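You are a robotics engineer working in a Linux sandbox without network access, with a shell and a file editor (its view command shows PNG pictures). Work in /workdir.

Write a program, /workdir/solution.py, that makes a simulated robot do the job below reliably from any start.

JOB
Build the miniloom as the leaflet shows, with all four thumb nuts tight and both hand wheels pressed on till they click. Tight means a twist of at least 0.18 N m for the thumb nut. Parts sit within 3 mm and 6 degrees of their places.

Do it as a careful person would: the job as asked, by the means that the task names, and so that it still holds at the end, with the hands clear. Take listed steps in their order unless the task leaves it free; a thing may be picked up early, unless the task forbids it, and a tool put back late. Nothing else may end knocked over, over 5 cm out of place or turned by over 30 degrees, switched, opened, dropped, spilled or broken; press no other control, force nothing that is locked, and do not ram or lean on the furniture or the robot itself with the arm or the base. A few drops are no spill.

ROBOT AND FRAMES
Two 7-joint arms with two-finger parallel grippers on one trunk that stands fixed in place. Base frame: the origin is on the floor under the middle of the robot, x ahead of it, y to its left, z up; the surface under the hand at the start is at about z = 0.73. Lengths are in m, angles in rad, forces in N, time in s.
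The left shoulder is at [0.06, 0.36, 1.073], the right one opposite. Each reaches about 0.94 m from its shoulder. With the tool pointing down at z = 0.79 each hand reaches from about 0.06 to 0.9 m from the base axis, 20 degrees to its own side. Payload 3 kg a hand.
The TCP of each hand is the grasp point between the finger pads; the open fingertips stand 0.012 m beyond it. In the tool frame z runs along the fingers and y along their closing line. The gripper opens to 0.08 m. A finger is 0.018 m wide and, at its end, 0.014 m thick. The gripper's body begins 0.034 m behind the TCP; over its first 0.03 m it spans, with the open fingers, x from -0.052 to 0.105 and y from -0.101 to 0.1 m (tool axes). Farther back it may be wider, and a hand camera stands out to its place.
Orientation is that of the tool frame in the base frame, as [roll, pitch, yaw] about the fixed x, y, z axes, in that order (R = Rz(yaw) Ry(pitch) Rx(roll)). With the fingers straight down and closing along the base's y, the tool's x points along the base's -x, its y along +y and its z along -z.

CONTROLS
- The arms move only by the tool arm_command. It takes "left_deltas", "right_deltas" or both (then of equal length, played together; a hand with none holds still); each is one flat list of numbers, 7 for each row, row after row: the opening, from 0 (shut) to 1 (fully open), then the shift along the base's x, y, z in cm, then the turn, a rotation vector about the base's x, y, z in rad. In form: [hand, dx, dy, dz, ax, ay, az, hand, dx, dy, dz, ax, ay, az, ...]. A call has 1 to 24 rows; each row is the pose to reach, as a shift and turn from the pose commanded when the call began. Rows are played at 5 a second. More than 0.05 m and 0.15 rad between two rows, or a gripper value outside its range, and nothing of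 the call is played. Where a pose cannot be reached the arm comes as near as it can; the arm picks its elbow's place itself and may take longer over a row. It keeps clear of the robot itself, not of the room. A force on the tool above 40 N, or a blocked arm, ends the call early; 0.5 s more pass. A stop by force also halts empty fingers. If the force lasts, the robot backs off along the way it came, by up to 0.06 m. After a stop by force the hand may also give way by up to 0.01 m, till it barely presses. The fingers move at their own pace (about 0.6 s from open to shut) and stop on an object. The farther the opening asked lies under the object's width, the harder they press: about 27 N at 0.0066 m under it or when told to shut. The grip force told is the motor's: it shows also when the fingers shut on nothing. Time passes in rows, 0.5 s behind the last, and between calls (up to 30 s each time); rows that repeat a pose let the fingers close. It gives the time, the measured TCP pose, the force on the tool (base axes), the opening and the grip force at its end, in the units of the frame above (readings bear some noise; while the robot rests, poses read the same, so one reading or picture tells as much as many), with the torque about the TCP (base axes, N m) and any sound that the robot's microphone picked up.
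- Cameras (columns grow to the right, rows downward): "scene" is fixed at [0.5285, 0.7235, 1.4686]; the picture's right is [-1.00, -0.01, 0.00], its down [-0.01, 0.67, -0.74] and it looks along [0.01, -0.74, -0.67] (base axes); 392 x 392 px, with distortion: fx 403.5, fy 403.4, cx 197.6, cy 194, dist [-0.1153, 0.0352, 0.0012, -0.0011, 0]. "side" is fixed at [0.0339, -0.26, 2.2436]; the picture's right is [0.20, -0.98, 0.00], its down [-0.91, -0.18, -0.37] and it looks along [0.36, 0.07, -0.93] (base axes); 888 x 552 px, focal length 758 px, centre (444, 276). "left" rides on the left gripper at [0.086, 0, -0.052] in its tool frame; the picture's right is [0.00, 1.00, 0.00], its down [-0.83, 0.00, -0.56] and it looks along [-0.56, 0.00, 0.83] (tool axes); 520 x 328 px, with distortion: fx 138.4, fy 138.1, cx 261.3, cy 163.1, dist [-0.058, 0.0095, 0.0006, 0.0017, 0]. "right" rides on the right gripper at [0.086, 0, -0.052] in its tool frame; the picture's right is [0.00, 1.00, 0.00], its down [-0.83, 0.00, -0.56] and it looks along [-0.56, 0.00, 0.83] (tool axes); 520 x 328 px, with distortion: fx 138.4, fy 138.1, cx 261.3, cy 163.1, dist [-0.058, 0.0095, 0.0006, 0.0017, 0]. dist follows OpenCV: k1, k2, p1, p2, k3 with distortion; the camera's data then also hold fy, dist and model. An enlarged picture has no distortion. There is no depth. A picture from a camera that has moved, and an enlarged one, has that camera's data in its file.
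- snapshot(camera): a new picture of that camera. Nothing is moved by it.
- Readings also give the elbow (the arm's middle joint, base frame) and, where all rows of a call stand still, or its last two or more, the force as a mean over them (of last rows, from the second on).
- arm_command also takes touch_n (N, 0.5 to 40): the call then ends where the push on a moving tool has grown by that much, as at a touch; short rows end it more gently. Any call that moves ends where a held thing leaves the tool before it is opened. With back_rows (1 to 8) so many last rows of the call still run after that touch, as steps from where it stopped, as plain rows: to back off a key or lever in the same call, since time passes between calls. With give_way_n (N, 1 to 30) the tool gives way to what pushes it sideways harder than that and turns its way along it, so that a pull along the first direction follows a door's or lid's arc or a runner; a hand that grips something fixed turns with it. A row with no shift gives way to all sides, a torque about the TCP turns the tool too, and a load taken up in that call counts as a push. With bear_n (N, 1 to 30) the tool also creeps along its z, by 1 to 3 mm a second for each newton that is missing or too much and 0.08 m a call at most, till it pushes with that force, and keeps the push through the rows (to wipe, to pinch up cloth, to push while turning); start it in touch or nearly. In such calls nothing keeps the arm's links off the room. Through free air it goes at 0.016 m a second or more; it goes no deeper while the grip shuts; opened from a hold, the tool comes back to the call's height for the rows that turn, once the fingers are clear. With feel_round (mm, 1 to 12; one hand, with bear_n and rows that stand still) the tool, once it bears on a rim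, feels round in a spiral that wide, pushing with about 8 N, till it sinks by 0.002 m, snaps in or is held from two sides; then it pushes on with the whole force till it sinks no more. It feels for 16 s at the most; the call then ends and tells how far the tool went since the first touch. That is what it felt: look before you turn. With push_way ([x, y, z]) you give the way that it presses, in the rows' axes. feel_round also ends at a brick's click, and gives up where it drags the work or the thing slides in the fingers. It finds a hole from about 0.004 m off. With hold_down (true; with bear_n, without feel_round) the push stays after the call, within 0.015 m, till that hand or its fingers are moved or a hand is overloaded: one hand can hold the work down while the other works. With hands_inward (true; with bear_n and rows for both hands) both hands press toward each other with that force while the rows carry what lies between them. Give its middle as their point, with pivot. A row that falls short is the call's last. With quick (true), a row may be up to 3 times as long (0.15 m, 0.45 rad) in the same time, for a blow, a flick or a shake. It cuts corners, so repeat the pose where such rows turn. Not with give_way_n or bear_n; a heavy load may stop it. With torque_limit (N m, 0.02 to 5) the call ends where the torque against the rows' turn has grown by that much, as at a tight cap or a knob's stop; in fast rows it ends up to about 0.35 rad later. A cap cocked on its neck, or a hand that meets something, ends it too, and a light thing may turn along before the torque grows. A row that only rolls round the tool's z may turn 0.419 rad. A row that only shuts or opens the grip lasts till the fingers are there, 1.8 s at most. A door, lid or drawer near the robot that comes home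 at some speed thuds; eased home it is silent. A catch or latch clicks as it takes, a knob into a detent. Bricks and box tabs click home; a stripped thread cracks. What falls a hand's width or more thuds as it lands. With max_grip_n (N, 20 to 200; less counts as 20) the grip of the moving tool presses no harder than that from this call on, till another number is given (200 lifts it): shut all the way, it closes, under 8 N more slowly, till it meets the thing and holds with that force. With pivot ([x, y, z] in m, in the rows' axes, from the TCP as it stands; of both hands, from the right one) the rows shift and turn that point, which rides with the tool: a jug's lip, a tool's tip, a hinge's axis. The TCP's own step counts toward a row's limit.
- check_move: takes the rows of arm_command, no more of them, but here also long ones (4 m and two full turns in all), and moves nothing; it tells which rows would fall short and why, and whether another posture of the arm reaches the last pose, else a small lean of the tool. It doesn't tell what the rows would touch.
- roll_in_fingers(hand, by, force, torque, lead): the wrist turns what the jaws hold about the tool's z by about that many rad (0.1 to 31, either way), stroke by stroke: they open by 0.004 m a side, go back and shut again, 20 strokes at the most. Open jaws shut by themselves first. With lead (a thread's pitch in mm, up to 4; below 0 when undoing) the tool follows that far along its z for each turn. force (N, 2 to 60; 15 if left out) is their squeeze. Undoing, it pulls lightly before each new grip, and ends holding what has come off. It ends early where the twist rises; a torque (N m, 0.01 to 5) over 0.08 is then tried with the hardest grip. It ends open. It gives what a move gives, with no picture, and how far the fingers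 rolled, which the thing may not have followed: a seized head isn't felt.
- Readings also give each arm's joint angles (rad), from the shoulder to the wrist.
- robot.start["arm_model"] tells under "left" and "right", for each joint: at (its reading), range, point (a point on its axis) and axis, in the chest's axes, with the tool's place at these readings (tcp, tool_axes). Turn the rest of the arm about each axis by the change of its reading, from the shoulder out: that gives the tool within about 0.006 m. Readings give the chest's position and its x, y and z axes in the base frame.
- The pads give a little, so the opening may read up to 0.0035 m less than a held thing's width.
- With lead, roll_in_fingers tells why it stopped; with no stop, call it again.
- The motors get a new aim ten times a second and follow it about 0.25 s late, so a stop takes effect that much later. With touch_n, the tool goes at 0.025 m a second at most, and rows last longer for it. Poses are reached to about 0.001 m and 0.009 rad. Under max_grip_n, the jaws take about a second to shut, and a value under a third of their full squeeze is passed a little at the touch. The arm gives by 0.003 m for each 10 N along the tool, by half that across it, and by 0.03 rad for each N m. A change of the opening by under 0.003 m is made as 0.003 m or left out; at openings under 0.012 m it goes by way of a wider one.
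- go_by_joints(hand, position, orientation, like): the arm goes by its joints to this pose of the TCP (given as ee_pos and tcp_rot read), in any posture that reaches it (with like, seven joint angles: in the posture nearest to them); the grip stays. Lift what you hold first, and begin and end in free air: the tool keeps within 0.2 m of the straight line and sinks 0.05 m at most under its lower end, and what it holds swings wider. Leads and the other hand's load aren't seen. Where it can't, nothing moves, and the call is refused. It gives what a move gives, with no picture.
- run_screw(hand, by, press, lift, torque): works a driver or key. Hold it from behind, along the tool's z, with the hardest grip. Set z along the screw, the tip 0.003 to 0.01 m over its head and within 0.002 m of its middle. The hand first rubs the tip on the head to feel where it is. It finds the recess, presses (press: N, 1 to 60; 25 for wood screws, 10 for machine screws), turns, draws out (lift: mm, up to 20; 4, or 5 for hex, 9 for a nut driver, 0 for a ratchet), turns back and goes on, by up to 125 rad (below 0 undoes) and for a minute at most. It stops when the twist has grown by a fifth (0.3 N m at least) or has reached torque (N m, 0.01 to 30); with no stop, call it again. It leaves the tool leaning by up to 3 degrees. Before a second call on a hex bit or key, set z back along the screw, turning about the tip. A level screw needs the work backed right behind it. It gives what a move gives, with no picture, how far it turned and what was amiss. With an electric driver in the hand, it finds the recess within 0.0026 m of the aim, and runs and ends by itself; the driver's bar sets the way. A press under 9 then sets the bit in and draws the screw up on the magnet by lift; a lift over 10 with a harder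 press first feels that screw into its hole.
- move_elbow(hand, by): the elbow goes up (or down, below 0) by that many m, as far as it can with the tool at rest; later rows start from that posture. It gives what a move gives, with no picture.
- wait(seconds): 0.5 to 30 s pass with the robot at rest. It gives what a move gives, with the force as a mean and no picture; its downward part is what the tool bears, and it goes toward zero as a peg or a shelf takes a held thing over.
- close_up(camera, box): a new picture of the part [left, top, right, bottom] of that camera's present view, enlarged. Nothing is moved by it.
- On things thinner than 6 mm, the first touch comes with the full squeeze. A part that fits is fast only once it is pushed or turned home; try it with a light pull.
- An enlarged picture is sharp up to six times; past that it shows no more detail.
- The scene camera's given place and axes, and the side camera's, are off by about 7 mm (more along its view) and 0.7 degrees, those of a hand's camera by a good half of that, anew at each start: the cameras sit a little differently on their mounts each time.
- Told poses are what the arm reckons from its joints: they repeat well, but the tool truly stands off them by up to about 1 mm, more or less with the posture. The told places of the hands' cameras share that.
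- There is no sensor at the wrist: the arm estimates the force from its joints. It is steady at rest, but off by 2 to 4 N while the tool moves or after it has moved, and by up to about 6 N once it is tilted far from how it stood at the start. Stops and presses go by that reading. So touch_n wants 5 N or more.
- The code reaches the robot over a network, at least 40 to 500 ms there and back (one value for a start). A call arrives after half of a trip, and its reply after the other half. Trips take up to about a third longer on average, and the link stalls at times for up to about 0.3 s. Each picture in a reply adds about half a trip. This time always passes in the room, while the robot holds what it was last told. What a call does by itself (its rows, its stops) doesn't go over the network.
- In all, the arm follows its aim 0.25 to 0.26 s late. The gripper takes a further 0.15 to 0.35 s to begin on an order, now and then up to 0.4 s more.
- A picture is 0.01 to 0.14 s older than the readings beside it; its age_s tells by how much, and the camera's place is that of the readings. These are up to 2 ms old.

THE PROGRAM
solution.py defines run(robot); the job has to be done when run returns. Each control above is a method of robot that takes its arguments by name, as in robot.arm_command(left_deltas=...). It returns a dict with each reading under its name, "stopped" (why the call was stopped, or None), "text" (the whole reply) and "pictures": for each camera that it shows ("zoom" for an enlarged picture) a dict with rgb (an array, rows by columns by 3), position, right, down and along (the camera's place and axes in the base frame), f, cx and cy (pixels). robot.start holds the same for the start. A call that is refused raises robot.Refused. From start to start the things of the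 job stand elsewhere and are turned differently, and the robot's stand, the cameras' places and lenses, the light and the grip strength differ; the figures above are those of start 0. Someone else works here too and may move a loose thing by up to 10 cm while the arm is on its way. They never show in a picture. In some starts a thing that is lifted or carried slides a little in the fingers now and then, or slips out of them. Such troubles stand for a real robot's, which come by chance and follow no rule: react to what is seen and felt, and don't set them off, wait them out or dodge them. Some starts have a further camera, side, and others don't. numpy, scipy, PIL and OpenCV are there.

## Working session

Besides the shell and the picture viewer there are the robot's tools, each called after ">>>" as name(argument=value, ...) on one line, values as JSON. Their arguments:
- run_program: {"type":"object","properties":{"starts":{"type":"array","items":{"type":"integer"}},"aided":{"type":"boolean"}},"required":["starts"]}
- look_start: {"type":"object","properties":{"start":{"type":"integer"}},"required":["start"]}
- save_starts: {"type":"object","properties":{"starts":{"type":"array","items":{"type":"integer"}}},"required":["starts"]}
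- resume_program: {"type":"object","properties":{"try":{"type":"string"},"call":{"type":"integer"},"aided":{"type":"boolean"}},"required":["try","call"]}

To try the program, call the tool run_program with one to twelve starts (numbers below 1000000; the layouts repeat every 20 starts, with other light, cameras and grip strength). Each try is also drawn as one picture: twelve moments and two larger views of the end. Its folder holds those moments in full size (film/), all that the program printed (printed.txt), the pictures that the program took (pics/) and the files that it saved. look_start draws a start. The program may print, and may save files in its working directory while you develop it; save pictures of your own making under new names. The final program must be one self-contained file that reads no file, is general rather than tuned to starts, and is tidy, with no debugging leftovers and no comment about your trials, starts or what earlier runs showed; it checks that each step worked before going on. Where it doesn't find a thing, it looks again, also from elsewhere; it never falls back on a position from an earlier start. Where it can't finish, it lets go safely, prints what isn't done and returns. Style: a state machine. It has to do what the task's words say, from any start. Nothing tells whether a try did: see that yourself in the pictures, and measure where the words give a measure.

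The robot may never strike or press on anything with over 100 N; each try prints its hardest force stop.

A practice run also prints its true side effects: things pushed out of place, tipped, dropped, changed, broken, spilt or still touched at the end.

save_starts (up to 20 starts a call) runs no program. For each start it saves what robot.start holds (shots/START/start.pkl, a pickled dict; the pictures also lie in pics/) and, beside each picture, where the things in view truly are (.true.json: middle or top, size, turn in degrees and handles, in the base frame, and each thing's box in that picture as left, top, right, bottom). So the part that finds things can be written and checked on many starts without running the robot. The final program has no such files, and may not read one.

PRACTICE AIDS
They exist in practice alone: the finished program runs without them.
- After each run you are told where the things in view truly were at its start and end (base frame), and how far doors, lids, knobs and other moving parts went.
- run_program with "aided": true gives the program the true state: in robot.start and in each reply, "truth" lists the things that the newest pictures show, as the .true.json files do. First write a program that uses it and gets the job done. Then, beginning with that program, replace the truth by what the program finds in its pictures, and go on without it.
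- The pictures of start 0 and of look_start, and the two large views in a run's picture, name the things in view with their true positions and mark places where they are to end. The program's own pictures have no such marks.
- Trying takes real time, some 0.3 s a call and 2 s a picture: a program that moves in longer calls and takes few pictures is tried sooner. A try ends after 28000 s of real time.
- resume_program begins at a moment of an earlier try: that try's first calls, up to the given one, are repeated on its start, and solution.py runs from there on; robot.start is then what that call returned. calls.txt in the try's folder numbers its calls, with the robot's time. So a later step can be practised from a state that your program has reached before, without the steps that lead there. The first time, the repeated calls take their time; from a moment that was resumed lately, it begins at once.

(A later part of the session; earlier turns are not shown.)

>>> run_program(starts=[200,201,202,203,204,205,206,207,208,209,210,219])

```text
start 200: the program ran to its end; ended at 2167 s after 1036 calls; force stops 0; side effects: sl block1 on the floor; picture: runs/037_start200/film.png
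truly, at the start (base frame, m): side frame middle [0.68, 0.045, 0.79], turned -90.0 degrees; keeper strip middle [0.691, 0.093, 0.735], turned -87.0 degrees; cross rail middle [0.703, 0.141, 0.736], turned 1.0 degrees; loom beam middle [0.703, 0.22, 0.743], turned -97.0 degrees; heddle block middle [0.602, 0.313, 0.76], turned -46.0 degrees; side frame middle [0.68, -0.315, 0.79], turned -90.0 degrees; keeper strip middle [0.657, -0.39, 0.735], turned 79.0 degrees; cross rail middle [0.753, -0.667, 0.736], turned 151.0 degrees; loom beam middle [0.679, -0.474, 0.743], turned -101.0 degrees; heddle block middle [0.505, -0.468, 0.76], turned 53.0 degrees; stretcher middle [0.68, 0.268, 0.747], turned 0.0 degrees; small heddle middle [0.68, -0.538, 0.773], turned 0.0 degrees; thumb nut middle [0.473, -0.066, 0.736], turned -161.0 degrees; thumb nut middle [0.481, -0.122, 0.736], turned -179.0 degrees; hand wheel middle [0.5, 0.24, 0.761], turned 90.0 degrees; thumb nut middle [0.498, -0.61, 0.736], turned -148.0 degrees
truly, at the end (base frame, m): side frame middle [0.657, -0.037, 0.794], turned -90.0 degrees; keeper strip middle [0.656, -0.037, 0.821], turned 90.0 degrees; cross rail middle [0.766, -0.127, 0.832], turned 90.0 degrees; loom beam middle [0.592, -0.133, 0.795], turned 1.0 degrees; heddle block middle [0.657, -0.037, 0.847], turned -90.0 degrees; side frame middle [0.658, -0.217, 0.794], turned -90.0 degrees; keeper strip middle [0.657, -0.217, 0.821], turned 90.0 degrees; cross rail middle [0.55, -0.128, 0.832], turned -90.0 degrees; loom beam middle [0.722, -0.132, 0.795], turned 0.0 degrees; heddle block middle [0.455, -0.063, 0.008], turned 156.0 degrees; stretcher middle [0.657, -0.127, 0.775], turned -90.0 degrees; small heddle middle [0.761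, -0.538, 0.772], turned 0.0 degrees; thumb nut middle [0.766, -0.216, 0.844], turned -91.0 degrees; thumb nut middle [0.765, -0.036, 0.844], turned -112.0 degrees; hand wheel middle [0.722, -0.235, 0.795], turned 0.0 degrees; thumb nut middle [0.549, -0.038, 0.844], turned 9.0 degrees
grasp: the hand touched something over the rail
sight: stopped in row 12 (right hand): the held thing left the tool; the commanded pose is now the measured one
not fitted: block, heddle

start 201: the program ran to its end; ended at 1525 s after 838 calls; force stops 0; side effects: none; picture: runs/037_start201/film.png
truly, at the start (base frame, m): side frame middle [0.63, 0.145, 0.79], turned -90.0 degrees; keeper strip middle [0.674, 0.423, 0.735], turned 103.0 degrees; cross rail middle [0.727, 0.193, 0.736], turned -2.0 degrees; loom beam middle [0.68, 0.305, 0.743], turned -90.0 degrees; heddle block middle [0.604, 0.108, 0.76], turned -84.0 degrees; side frame middle [0.63, -0.215, 0.79], turned -90.0 degrees; keeper strip middle [0.61, -0.271, 0.735], turned -88.0 degrees; cross rail middle [0.687, -0.542, 0.736], turned -29.0 degrees; loom beam middle [0.658, -0.36, 0.743], turned -75.0 degrees; heddle block middle [0.437, -0.498, 0.76], turned 160.0 degrees; stretcher middle [0.63, 0.368, 0.747], turned 0.0 degrees; small heddle middle [0.63, -0.438, 0.773], turned 0.0 degrees; thumb nut middle [0.501, 0.328, 0.736], turned 81.0 degrees; thumb nut middle [0.511, 0.407, 0.736], turned 59.0 degrees; hand wheel middle [0.45, 0.34, 0.761], turned 90.0 degrees; thumb nut middle [0.497, -0.578, 0.736], turned -83.0 degrees
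truly, at the end (base frame, m): side frame middle [0.605, 0.058, 0.794], turned 90.0 degrees; keeper strip middle [0.605, 0.059, 0.821], turned -90.0 degrees; cross rail middle [0.497, -0.032, 0.832], turned 90.0 degrees; loom beam middle [0.54, -0.037, 0.795], turned 0.0 degrees; heddle block middle [0.605, 0.058, 0.847], turned -90.0 degrees; side frame middle [0.605, -0.122, 0.794], turned -90.0 degrees; keeper strip middle [0.605, -0.122, 0.821], turned -90.0 degrees; cross rail middle [0.712, -0.032, 0.832], turned -90.0 degrees; loom beam middle [0.67, -0.037, 0.795], turned 0.0 degrees; heddle block middle [0.605, -0.122, 0.847], turned 90.0 degrees; stretcher middle [0.605, -0.032, 0.775], turned -90.0 degrees; small heddle middle [0.604, -0.031, 0.841], turned 90.0 degrees; thumb nut middle [0.497, 0.058, 0.844], turned -16.0 degrees; thumb nut middle [0.713, 0.058, 0.844], turned 80.0 degrees; hand wheel middle [0.541, -0.141, 0.795], turned 0.0 degrees; thumb nut middle [0.497, -0.122, 0.844], turned -7.0 degrees
grasp: the nut is not in the fingers
lay_down: the nut had to be laid down
The miniloom is built.

start 202: the program ran to its end; ended at 1430 s after 771 calls; force stops 0; side effects: none; picture: runs/037_start202/film.png
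truly, at the start (base frame, m): side frame middle [0.53, 0.045, 0.79], turned -90.0 degrees; keeper strip middle [0.508, 0.103, 0.735], turned -83.0 degrees; cross rail middle [0.592, 0.158, 0.736], turned -1.0 degrees; loom beam middle [0.5, 0.217, 0.743], turned -88.0 degrees; heddle block middle [0.388, 0.3, 0.76], turned -155.0 degrees; side frame middle [0.53, -0.315, 0.79], turned -90.0 degrees; keeper strip middle [0.442, -0.361, 0.735], turned -89.0 degrees; cross rail middle [0.485, -0.419, 0.736], turned 174.0 degrees; loom beam middle [0.524, -0.48, 0.743], turned -90.0 degrees; heddle block middle [0.343, -0.152, 0.76], turned 164.0 degrees; stretcher middle [0.53, 0.268, 0.747], turned 0.0 degrees; small heddle middle [0.53, -0.538, 0.773], turned 0.0 degrees; thumb nut middle [0.319, 0.113, 0.736], turned -13.0 degrees; thumb nut middle [0.332, -0.038, 0.736], turned -44.0 degrees; hand wheel middle [0.35, 0.24, 0.761], turned 90.0 degrees; thumb nut middle [0.689, -0.433, 0.736], turned -17.0 degrees
truly, at the end (base frame, m): side frame middle [0.506, -0.044, 0.794], turned -90.0 degrees; keeper strip middle [0.505, -0.044, 0.821], turned -90.0 degrees; cross rail middle [0.613, -0.134, 0.832], turned -90.0 degrees; loom beam middle [0.44, -0.139, 0.795], turned 0.0 degrees; heddle block middle [0.505, -0.224, 0.847], turned -90.0 degrees; side frame middle [0.505, -0.223, 0.794], turned -90.0 degrees; keeper strip middle [0.505, -0.224, 0.821], turned -90.0 degrees; cross rail middle [0.397, -0.133, 0.832], turned -90.0 degrees; loom beam middle [0.57, -0.139, 0.795], turned 0.0 degrees; heddle block middle [0.505, -0.044, 0.847], turned 90.0 degrees; stretcher middle [0.505, -0.134, 0.775], turned -90.0 degrees; small heddle middle [0.506,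 -0.132, 0.841], turned 90.0 degrees; thumb nut middle [0.398, -0.044, 0.844], turned 81.0 degrees; thumb nut middle [0.614, -0.044, 0.844], turned -134.0 degrees; hand wheel middle [0.57, -0.242, 0.795], turned 178.0 degrees; thumb nut middle [0.613, -0.224, 0.844], turned 153.0 degrees
align: stopped in row 6 (right hand): the held thing left the tool; the commanded pose is now the measured one
The miniloom is built.

start 203: the program ran to its end; ended at 1598 s after 850 calls; force stops 0; side effects: none; picture: runs/037_start203/film.png
truly, at the start (base frame, m): side frame middle [0.43, 0.245, 0.79], turned -90.0 degrees; keeper strip middle [0.423, 0.294, 0.735], turned -88.0 degrees; cross rail middle [0.42, 0.349, 0.736], turned 2.0 degrees; loom beam middle [0.524, 0.418, 0.743], turned -87.0 degrees; heddle block middle [0.229, 0.077, 0.76], turned -54.0 degrees; side frame middle [0.43, -0.115, 0.79], turned -90.0 degrees; keeper strip middle [0.389, -0.168, 0.735], turned -91.0 degrees; cross rail middle [0.383, -0.217, 0.736], turned -7.0 degrees; loom beam middle [0.524, -0.287, 0.743], turned -90.0 degrees; heddle block middle [0.245, -0.237, 0.76], turned -139.0 degrees; stretcher middle [0.43, 0.468, 0.747], turned 0.0 degrees; small heddle middle [0.43, -0.338, 0.773], turned 0.0 degrees; thumb nut middle [0.226, 0.2, 0.736], turned 171.0 degrees; thumb nut middle [0.26, 0.314, 0.736], turned 122.0 degrees; hand wheel middle [0.25, 0.44, 0.761], turned 90.0 degrees; thumb nut middle [0.326, -0.284, 0.736], turned 105.0 degrees
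truly, at the end (base frame, m): side frame middle [0.41, 0.161, 0.794], turned -91.0 degrees; keeper strip middle [0.41, 0.161, 0.821], turned 89.0 degrees; cross rail middle [0.301, 0.074, 0.832], turned -91.0 degrees; loom beam middle [0.344, 0.066, 0.795], turned -1.0 degrees; heddle block middle [0.407, -0.017, 0.847], turned -91.0 degrees; side frame middle [0.406, -0.018, 0.794], turned -91.0 degrees; keeper strip middle [0.407, -0.017, 0.821], turned 89.0 degrees; cross rail middle [0.516, 0.069, 0.832], turned 89.0 degrees; loom beam middle [0.473, 0.065, 0.795], turned -1.0 degrees; heddle block middle [0.411, 0.161, 0.847], turned -91.0 degrees; stretcher middle [0.409, 0.071, 0.775], turned -91.0 degrees; small heddle middle [0.408, 0.072, 0.841], turned 89.0 degrees; thumb nut middle [0.302, 0.163, 0.844], turned -167.0 degrees; thumb nut middle [0.298, -0.016, 0.844], turned 0.0 degrees; hand wheel middle [0.342, -0.037, 0.795], turned -1.0 degrees; thumb nut middle [0.518, 0.159, 0.844], turned -141.0 degrees
grasp: the nut is not in the fingers
The miniloom is built.

start 204: the program ran to its end; ended at 1715 s after 908 calls; force stops 0; side effects: none; picture: runs/037_start204/film.png
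truly, at the start (base frame, m): side frame middle [0.58, 0.145, 0.79], turned -90.0 degrees; keeper strip middle [0.593, 0.102, 0.735], turned -92.0 degrees; cross rail middle [0.691, 0.254, 0.736], turned -6.0 degrees; loom beam middle [0.552, 0.32, 0.743], turned -95.0 degrees; heddle block middle [0.375, 0.055, 0.76], turned 108.0 degrees; side frame middle [0.58, -0.215, 0.79], turned -90.0 degrees; keeper strip middle [0.583, -0.275, 0.735], turned -82.0 degrees; cross rail middle [0.572, -0.334, 0.736], turned 0.0 degrees; loom beam middle [0.603, -0.39, 0.743], turned -85.0 degrees; heddle block middle [0.375, -0.139, 0.76], turned -28.0 degrees; stretcher middle [0.58, 0.368, 0.747], turned 0.0 degrees; small heddle middle [0.58, -0.438, 0.773], turned 0.0 degrees; thumb nut middle [0.743, 0.173, 0.736], turned 102.0 degrees; thumb nut middle [0.445, 0.401, 0.736], turned 167.0 degrees; hand wheel middle [0.4, 0.34, 0.761], turned 90.0 degrees; thumb nut middle [0.376, 0.01, 0.736], turned 68.0 degrees
truly, at the end (base frame, m): side frame middle [0.557, -0.119, 0.794], turned -89.0 degrees; keeper strip middle [0.552, 0.061, 0.821], turned 91.0 degrees; cross rail middle [0.447, -0.031, 0.832], turned -89.0 degrees; loom beam middle [0.49, -0.036, 0.795], turned 2.0 degrees; heddle block middle [0.552, 0.061, 0.847], turned -89.0 degrees; side frame middle [0.552, 0.061, 0.794], turned -89.0 degrees; keeper strip middle [0.557, -0.118, 0.821], turned -88.0 degrees; cross rail middle [0.662, -0.026, 0.832], turned -88.0 degrees; loom beam middle [0.619, -0.033, 0.795], turned 1.0 degrees; heddle block middle [0.557, -0.118, 0.847], turned -88.0 degrees; stretcher middle [0.555, -0.029, 0.775], turned -88.0 degrees; small heddle middle [0.554, -0.028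, 0.841], turned 92.0 degrees; thumb nut middle [0.449, -0.122, 0.844], turned 66.0 degrees; thumb nut middle [0.444, 0.058, 0.844], turned 22.0 degrees; hand wheel middle [0.493, -0.14, 0.795], turned 2.0 degrees; thumb nut middle [0.665, -0.116, 0.844], turned 163.0 degrees
sight: stopped in row 4 (left hand): the held thing left the tool; the commanded pose is now the measured one
sight: stopped in row 4 (right hand): the held thing left the tool; the commanded pose is now the measured one
The miniloom is built.

start 205: the program ran to its end; ended at 1562 s after 810 calls; force stops 0; side effects: none; picture: runs/037_start205/film.png
truly, at the start (base frame, m): side frame middle [0.68, 0.095, 0.79], turned -90.0 degrees; keeper strip middle [0.631, 0.149, 0.735], turned -91.0 degrees; cross rail middle [0.707, 0.193, 0.736], turned 0.0 degrees; loom beam middle [0.689, 0.266, 0.743], turned -92.0 degrees; heddle block middle [0.469, -0.102, 0.76], turned 28.0 degrees; side frame middle [0.68, -0.265, 0.79], turned -90.0 degrees; keeper strip middle [0.68, -0.32, 0.735], turned -90.0 degrees; cross rail middle [0.66, -0.359, 0.736], turned -1.0 degrees; loom beam middle [0.647, -0.424, 0.743], turned -91.0 degrees; heddle block middle [0.485, -0.335, 0.76], turned -156.0 degrees; stretcher middle [0.641, 0.348, 0.745], turned -2.0 degrees; small heddle middle [0.68, -0.488, 0.773], turned 0.0 degrees; thumb nut middle [0.502, 0.345, 0.736], turned -152.0 degrees; thumb nut middle [0.473, 0.21, 0.736], turned 110.0 degrees; hand wheel middle [0.5, 0.29, 0.761], turned 90.0 degrees; thumb nut middle [0.625, -0.591, 0.736], turned -114.0 degrees
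truly, at the end (base frame, m): side frame middle [0.657, 0.023, 0.794], turned -91.0 degrees; keeper strip middle [0.657, 0.023, 0.821], turned -91.0 degrees; cross rail middle [0.762, -0.068, 0.832], turned -91.0 degrees; loom beam middle [0.59, -0.071, 0.795], turned -1.0 degrees; heddle block middle [0.657, 0.023, 0.847], turned 88.0 degrees; side frame middle [0.653, -0.156, 0.794], turned -91.0 degrees; keeper strip middle [0.653, -0.156, 0.821], turned 88.0 degrees; cross rail middle [0.546, -0.063, 0.832], turned 89.0 degrees; loom beam middle [0.72, -0.074, 0.795], turned -2.0 degrees; heddle block middle [0.652, -0.156, 0.847], turned 89.0 degrees; stretcher middle [0.655, -0.066, 0.775], turned -91.0 degrees; small heddle middle [0.655, -0.065, 0.841], turned 88.0 degrees; thumb nut middle [0.765, 0.021, 0.844], turned -168.0 degrees; thumb nut middle [0.549, 0.026, 0.844], turned -37.0 degrees; hand wheel middle [0.717, -0.177, 0.795], turned 178.0 degrees; thumb nut middle [0.545, -0.153, 0.844], turned 89.0 degrees
grasp: the nut is not in the fingers
The miniloom is built.

start 206: the program ran to its end; ended at 1524 s after 776 calls; force stops 0; side effects: none; picture: runs/037_start206/film.png
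truly, at the start (base frame, m): side frame middle [0.58, 0.145, 0.79], turned -90.0 degrees; keeper strip middle [0.543, 0.203, 0.735], turned -89.0 degrees; cross rail middle [0.59, 0.249, 0.736], turned 4.0 degrees; loom beam middle [0.626, 0.31, 0.743], turned -95.0 degrees; heddle block middle [0.384, 0.075, 0.76], turned 79.0 degrees; side frame middle [0.58, -0.215, 0.79], turned -90.0 degrees; keeper strip middle [0.695, -0.274, 0.735], turned 100.0 degrees; cross rail middle [0.548, -0.586, 0.736], turned 110.0 degrees; loom beam middle [0.532, -0.355, 0.743], turned -95.0 degrees; heddle block middle [0.376, -0.35, 0.76], turned 35.0 degrees; stretcher middle [0.58, 0.368, 0.747], turned 0.0 degrees; small heddle middle [0.58, -0.438, 0.773], turned 0.0 degrees; thumb nut middle [0.384, 0.396, 0.736], turned -128.0 degrees; thumb nut middle [0.411, 0.255, 0.736], turned -52.0 degrees; hand wheel middle [0.4, 0.34, 0.761], turned 90.0 degrees; thumb nut middle [0.471, -0.27, 0.736], turned -162.0 degrees
truly, at the end (base frame, m): side frame middle [0.554, 0.06, 0.794], turned -90.0 degrees; keeper strip middle [0.554, 0.06, 0.821], turned 90.0 degrees; cross rail middle [0.662, -0.03, 0.832], turned -90.0 degrees; loom beam middle [0.489, -0.036, 0.795], turned 0.0 degrees; heddle block middle [0.554, 0.06, 0.847], turned 90.0 degrees; side frame middle [0.553, -0.119, 0.794], turned -90.0 degrees; keeper strip middle [0.553, -0.12, 0.821], turned 89.0 degrees; cross rail middle [0.446, -0.028, 0.832], turned -90.0 degrees; loom beam middle [0.619, -0.036, 0.795], turned -1.0 degrees; heddle block middle [0.553, -0.12, 0.847], turned -91.0 degrees; stretcher middle [0.554, -0.03, 0.775], turned -90.0 degrees; small heddle middle [0.554, -0.03, 0.841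], turned 90.0 degrees; thumb nut middle [0.662, 0.059, 0.844], turned 44.0 degrees; thumb nut middle [0.446, 0.061, 0.844], turned -125.0 degrees; hand wheel middle [0.489, -0.139, 0.795], turned 0.0 degrees; thumb nut middle [0.445, -0.118, 0.844], turned -139.0 degrees
The miniloom is built.

start 207: the program ran to its end; ended at 1916 s after 895 calls; force stops 0; side effects: none; picture: runs/037_start207/film.png
truly, at the start (base frame, m): side frame middle [0.43, 0.145, 0.79], turned -90.0 degrees; keeper strip middle [0.508, 0.194, 0.735], turned 92.0 degrees; cross rail middle [0.435, 0.257, 0.736], turned 4.0 degrees; loom beam middle [0.469, 0.327, 0.743], turned -78.0 degrees; heddle block middle [0.25, 0.292, 0.76], turned -166.0 degrees; side frame middle [0.43, -0.215, 0.79], turned -90.0 degrees; keeper strip middle [0.4, -0.265, 0.735], turned -87.0 degrees; cross rail middle [0.413, -0.536, 0.736], turned 164.0 degrees; loom beam middle [0.438, -0.385, 0.743], turned -91.0 degrees; heddle block middle [0.393, -0.325, 0.76], turned 170.0 degrees; stretcher middle [0.473, 0.394, 0.745], turned 2.0 degrees; small heddle middle [0.43, -0.438, 0.773], turned 0.0 degrees; thumb nut middle [0.23, 0.075, 0.736], turned 68.0 degrees; thumb nut middle [0.305, 0.104, 0.736], turned -80.0 degrees; hand wheel middle [0.25, 0.34, 0.761], turned 90.0 degrees; thumb nut middle [0.215, -0.219, 0.736], turned 29.0 degrees
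truly, at the end (base frame, m): side frame middle [0.404, 0.062, 0.794], turned -90.0 degrees; keeper strip middle [0.404, 0.062, 0.821], turned -90.0 degrees; cross rail middle [0.297, -0.028, 0.832], turned -89.0 degrees; loom beam middle [0.339, -0.034, 0.795], turned 0.0 degrees; heddle block middle [0.405, -0.118, 0.847], turned -90.0 degrees; side frame middle [0.405, -0.118, 0.794], turned -90.0 degrees; keeper strip middle [0.405, -0.118, 0.821], turned 90.0 degrees; cross rail middle [0.512, -0.027, 0.832], turned 90.0 degrees; loom beam middle [0.469, -0.033, 0.795], turned 0.0 degrees; heddle block middle [0.404, 0.062, 0.847], turned -90.0 degrees; stretcher middle [0.404, -0.028, 0.775], turned 90.0 degrees; small heddle middle [0.405, -0.027, 0.841], turned 90.0 degrees; thumb nut middle [0.513, -0.117, 0.844], turned -155.0 degrees; thumb nut middle [0.512, 0.063, 0.844], turned 167.0 degrees; hand wheel middle [0.47, -0.137, 0.795], turned 0.0 degrees; thumb nut middle [0.296, 0.061, 0.844], turned 102.0 degrees
approach: the arm fell short
The miniloom is built.

start 208: the program ran to its end; ended at 1791 s after 817 calls; force stops 0; side effects: none; picture: runs/037_start208/film.png
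truly, at the start (base frame, m): side frame middle [0.58, 0.095, 0.79], turned -90.0 degrees; keeper strip middle [0.572, 0.148, 0.735], turned -90.0 degrees; cross rail middle [0.58, 0.202, 0.736], turned 0.0 degrees; loom beam middle [0.596, 0.257, 0.743], turned -84.0 degrees; heddle block middle [0.386, 0.02, 0.76], turned -49.0 degrees; side frame middle [0.58, -0.265, 0.79], turned -90.0 degrees; keeper strip middle [0.57, -0.312, 0.735], turned -91.0 degrees; cross rail middle [0.487, -0.366, 0.736], turned -3.0 degrees; loom beam middle [0.612, -0.436, 0.743], turned -86.0 degrees; heddle block middle [0.374, -0.192, 0.76], turned 34.0 degrees; stretcher middle [0.58, 0.318, 0.747], turned 0.0 degrees; small heddle middle [0.58, -0.488, 0.773], turned 0.0 degrees; thumb nut middle [0.369, -0.09, 0.736], turned 108.0 degrees; thumb nut middle [0.433, 0.201, 0.736], turned -39.0 degrees; hand wheel middle [0.4, 0.29, 0.761], turned 90.0 degrees; thumb nut middle [0.445, -0.428, 0.736], turned -98.0 degrees
truly, at the end (base frame, m): side frame middle [0.556, 0.014, 0.794], turned -90.0 degrees; keeper strip middle [0.556, 0.014, 0.821], turned 90.0 degrees; cross rail middle [0.664, -0.075, 0.832], turned -90.0 degrees; loom beam middle [0.491, -0.082, 0.795], turned 0.0 degrees; heddle block middle [0.556, 0.014, 0.847], turned -90.0 degrees; side frame middle [0.556, -0.166, 0.794], turned -90.0 degrees; keeper strip middle [0.556, -0.166, 0.821], turned 90.0 degrees; cross rail middle [0.448, -0.076, 0.832], turned 90.0 degrees; loom beam middle [0.621, -0.081, 0.795], turned 0.0 degrees; heddle block middle [0.556, -0.166, 0.847], turned 90.0 degrees; stretcher middle [0.556, -0.076, 0.775], turned -90.0 degrees; small heddle middle [0.555, -0.076,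 0.841], turned 90.0 degrees; thumb nut middle [0.664, 0.014, 0.844], turned -145.0 degrees; thumb nut middle [0.448, 0.014, 0.844], turned 66.0 degrees; hand wheel middle [0.491, -0.185, 0.795], turned 0.0 degrees; thumb nut middle [0.664, -0.166, 0.844], turned -87.0 degrees
The miniloom is built.

start 209: the program ran to its end; ended at 1477 s after 775 calls; force stops 0; side effects: none; picture: runs/037_start209/film.png
truly, at the start (base frame, m): side frame middle [0.58, 0.095, 0.79], turned -90.0 degrees; keeper strip middle [0.591, 0.151, 0.735], turned -82.0 degrees; cross rail middle [0.544, 0.211, 0.736], turned -4.0 degrees; loom beam middle [0.636, 0.266, 0.743], turned -92.0 degrees; heddle block middle [0.389, 0.041, 0.76], turned -160.0 degrees; side frame middle [0.58, -0.265, 0.79], turned -90.0 degrees; keeper strip middle [0.641, -0.329, 0.735], turned -90.0 degrees; cross rail middle [0.604, -0.372, 0.736], turned 0.0 degrees; loom beam middle [0.475, -0.412, 0.743], turned -90.0 degrees; heddle block middle [0.433, -0.34, 0.76], turned -63.0 degrees; stretcher middle [0.58, 0.318, 0.747], turned 0.0 degrees; small heddle middle [0.58, -0.488, 0.773], turned 0.0 degrees; thumb nut middle [0.402, 0.152, 0.736], turned -167.0 degrees; thumb nut middle [0.36, 0.201, 0.736], turned -36.0 degrees; hand wheel middle [0.4, 0.29, 0.761], turned 90.0 degrees; thumb nut middle [0.454, -0.569, 0.736], turned 46.0 degrees
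truly, at the end (base frame, m): side frame middle [0.555, 0.014, 0.794], turned -90.0 degrees; keeper strip middle [0.556, 0.013, 0.821], turned 90.0 degrees; cross rail middle [0.663, -0.077, 0.832], turned -90.0 degrees; loom beam middle [0.49, -0.082, 0.795], turned 0.0 degrees; heddle block middle [0.556, 0.013, 0.847], turned -90.0 degrees; side frame middle [0.555, -0.166, 0.794], turned -90.0 degrees; keeper strip middle [0.555, -0.167, 0.821], turned -90.0 degrees; cross rail middle [0.447, -0.076, 0.832], turned 90.0 degrees; loom beam middle [0.62, -0.082, 0.795], turned 0.0 degrees; heddle block middle [0.555, -0.166, 0.847], turned 90.0 degrees; stretcher middle [0.555, -0.077, 0.775], turned -90.0 degrees; small heddle middle [0.556, -0.076, 0.841], turned 90.0 degrees; thumb nut middle [0.663, 0.013, 0.844], turned -176.0 degrees; thumb nut middle [0.447, 0.014, 0.844], turned -160.0 degrees; hand wheel middle [0.619, -0.185, 0.795], turned 179.0 degrees; thumb nut middle [0.447, -0.166, 0.844], turned 43.0 degrees
The miniloom is built.

start 210: the program ran to its end; ended at 1330 s after 497 calls; force stops 0; side effects: none; picture: runs/037_start210/film.png
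truly, at the start (base frame, m): side frame middle [0.58, 0.145, 0.79], turned -90.0 degrees; keeper strip middle [0.583, 0.212, 0.735], turned -90.0 degrees; cross rail middle [0.615, 0.267, 0.736], turned 0.0 degrees; loom beam middle [0.552, 0.315, 0.743], turned -88.0 degrees; heddle block middle [0.379, -0.091, 0.76], turned 168.0 degrees; side frame middle [0.58, -0.215, 0.79], turned -90.0 degrees; keeper strip middle [0.676, -0.359, 0.735], turned -85.0 degrees; cross rail middle [0.537, -0.538, 0.736], turned 9.0 degrees; loom beam middle [0.577, -0.271, 0.743], turned -94.0 degrees; heddle block middle [0.367, 0.073, 0.76], turned -131.0 degrees; stretcher middle [0.58, 0.368, 0.747], turned 0.0 degrees; small heddle middle [0.58, -0.438, 0.773], turned 0.0 degrees; thumb nut middle [0.41, 0.225, 0.736], turned 123.0 degrees; thumb nut middle [0.541, 0.408, 0.736], turned -115.0 degrees; hand wheel middle [0.4, 0.34, 0.761], turned 90.0 degrees; thumb nut middle [0.413, -0.174, 0.736], turned -177.0 degrees
truly, at the end (base frame, m): side frame middle [0.555, 0.055, 0.794], turned -90.0 degrees; keeper strip middle [0.556, 0.055, 0.821], turned -90.0 degrees; cross rail middle [0.448, -0.036, 0.832], turned -90.0 degrees; loom beam middle [0.621, -0.04, 0.795], turned 0.0 degrees; heddle block middle [0.379, -0.091, 0.76], turned 168.0 degrees; side frame middle [0.555, -0.125, 0.794], turned -90.0 degrees; keeper strip middle [0.555, -0.124, 0.821], turned -90.0 degrees; cross rail middle [0.537, -0.538, 0.736], turned 9.0 degrees; loom beam middle [0.49, -0.04, 0.795], turned 0.0 degrees; heddle block middle [0.367, 0.073, 0.76], turned -131.0 degrees; stretcher middle [0.555, -0.035, 0.775], turned -90.0 degrees; small heddle middle [0.58, -0.438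, 0.773], turned 0.0 degrees; thumb nut middle [0.41, 0.225, 0.736], turned 123.0 degrees; thumb nut middle [0.541, 0.408, 0.736], turned -115.0 degrees; hand wheel middle [0.4, 0.34, 0.761], turned 90.0 degrees; thumb nut middle [0.413, -0.174, 0.736], turned -177.0 degrees
lift: stopped in row 6 (right hand): the held thing left the tool; the commanded pose is now the measured one
not fitted: rail, nut, nut, nut, nut, wheel, wheel, block, block, heddle

start 219: the program ran to its end; ended at 1407 s after 777 calls; force stops 0; side effects: none; picture: runs/037_start219/film.png
truly, at the start (base frame, m): side frame middle [0.63, 0.145, 0.79], turned -90.0 degrees; keeper strip middle [0.637, 0.221, 0.735], turned -89.0 degrees; cross rail middle [0.586, 0.268, 0.736], turned 0.0 degrees; loom beam middle [0.66, 0.316, 0.743], turned -93.0 degrees; heddle block middle [0.504, 0.108, 0.76], turned 101.0 degrees; side frame middle [0.63, -0.215, 0.79], turned -90.0 degrees; keeper strip middle [0.583, -0.263, 0.735], turned -90.0 degrees; cross rail middle [0.65, -0.32, 0.736], turned 0.0 degrees; loom beam middle [0.619, -0.377, 0.743], turned -83.0 degrees; heddle block middle [0.406, -0.223, 0.76], turned -127.0 degrees; stretcher middle [0.602, 0.409, 0.745], turned 18.0 degrees; small heddle middle [0.63, -0.438, 0.773], turned 0.0 degrees; thumb nut middle [0.512, 0.324, 0.736], turned 34.0 degrees; thumb nut middle [0.401, 0.137, 0.736], turned -15.0 degrees; hand wheel middle [0.45, 0.34, 0.761], turned 90.0 degrees; thumb nut middle [0.476, -0.548, 0.736], turned -50.0 degrees
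truly, at the end (base frame, m): side frame middle [0.608, 0.062, 0.794], turned -91.0 degrees; keeper strip middle [0.608, 0.062, 0.821], turned -91.0 degrees; cross rail middle [0.499, -0.027, 0.832], turned -91.0 degrees; loom beam middle [0.542, -0.033, 0.795], turned -1.0 degrees; heddle block middle [0.608, 0.062, 0.847], turned 89.0 degrees; side frame middle [0.606, -0.118, 0.794], turned -91.0 degrees; keeper strip middle [0.607, -0.118, 0.821], turned -91.0 degrees; cross rail middle [0.715, -0.029, 0.832], turned 89.0 degrees; loom beam middle [0.672, -0.034, 0.795], turned -1.0 degrees; heddle block middle [0.607, -0.118, 0.847], turned 89.0 degrees; stretcher middle [0.608, -0.028, 0.775], turned 89.0 degrees; small heddle middle [0.607, -0.028, 0.841], turned 89.0 degrees; thumb nut middle [0.716, 0.061, 0.844], turned -65.0 degrees; thumb nut middle [0.5, 0.063, 0.844], turned -99.0 degrees; hand wheel middle [0.541, -0.136, 0.795], turned 179.0 degrees; thumb nut middle [0.498, -0.117, 0.844], turned -76.0 degrees
The miniloom is built.
```

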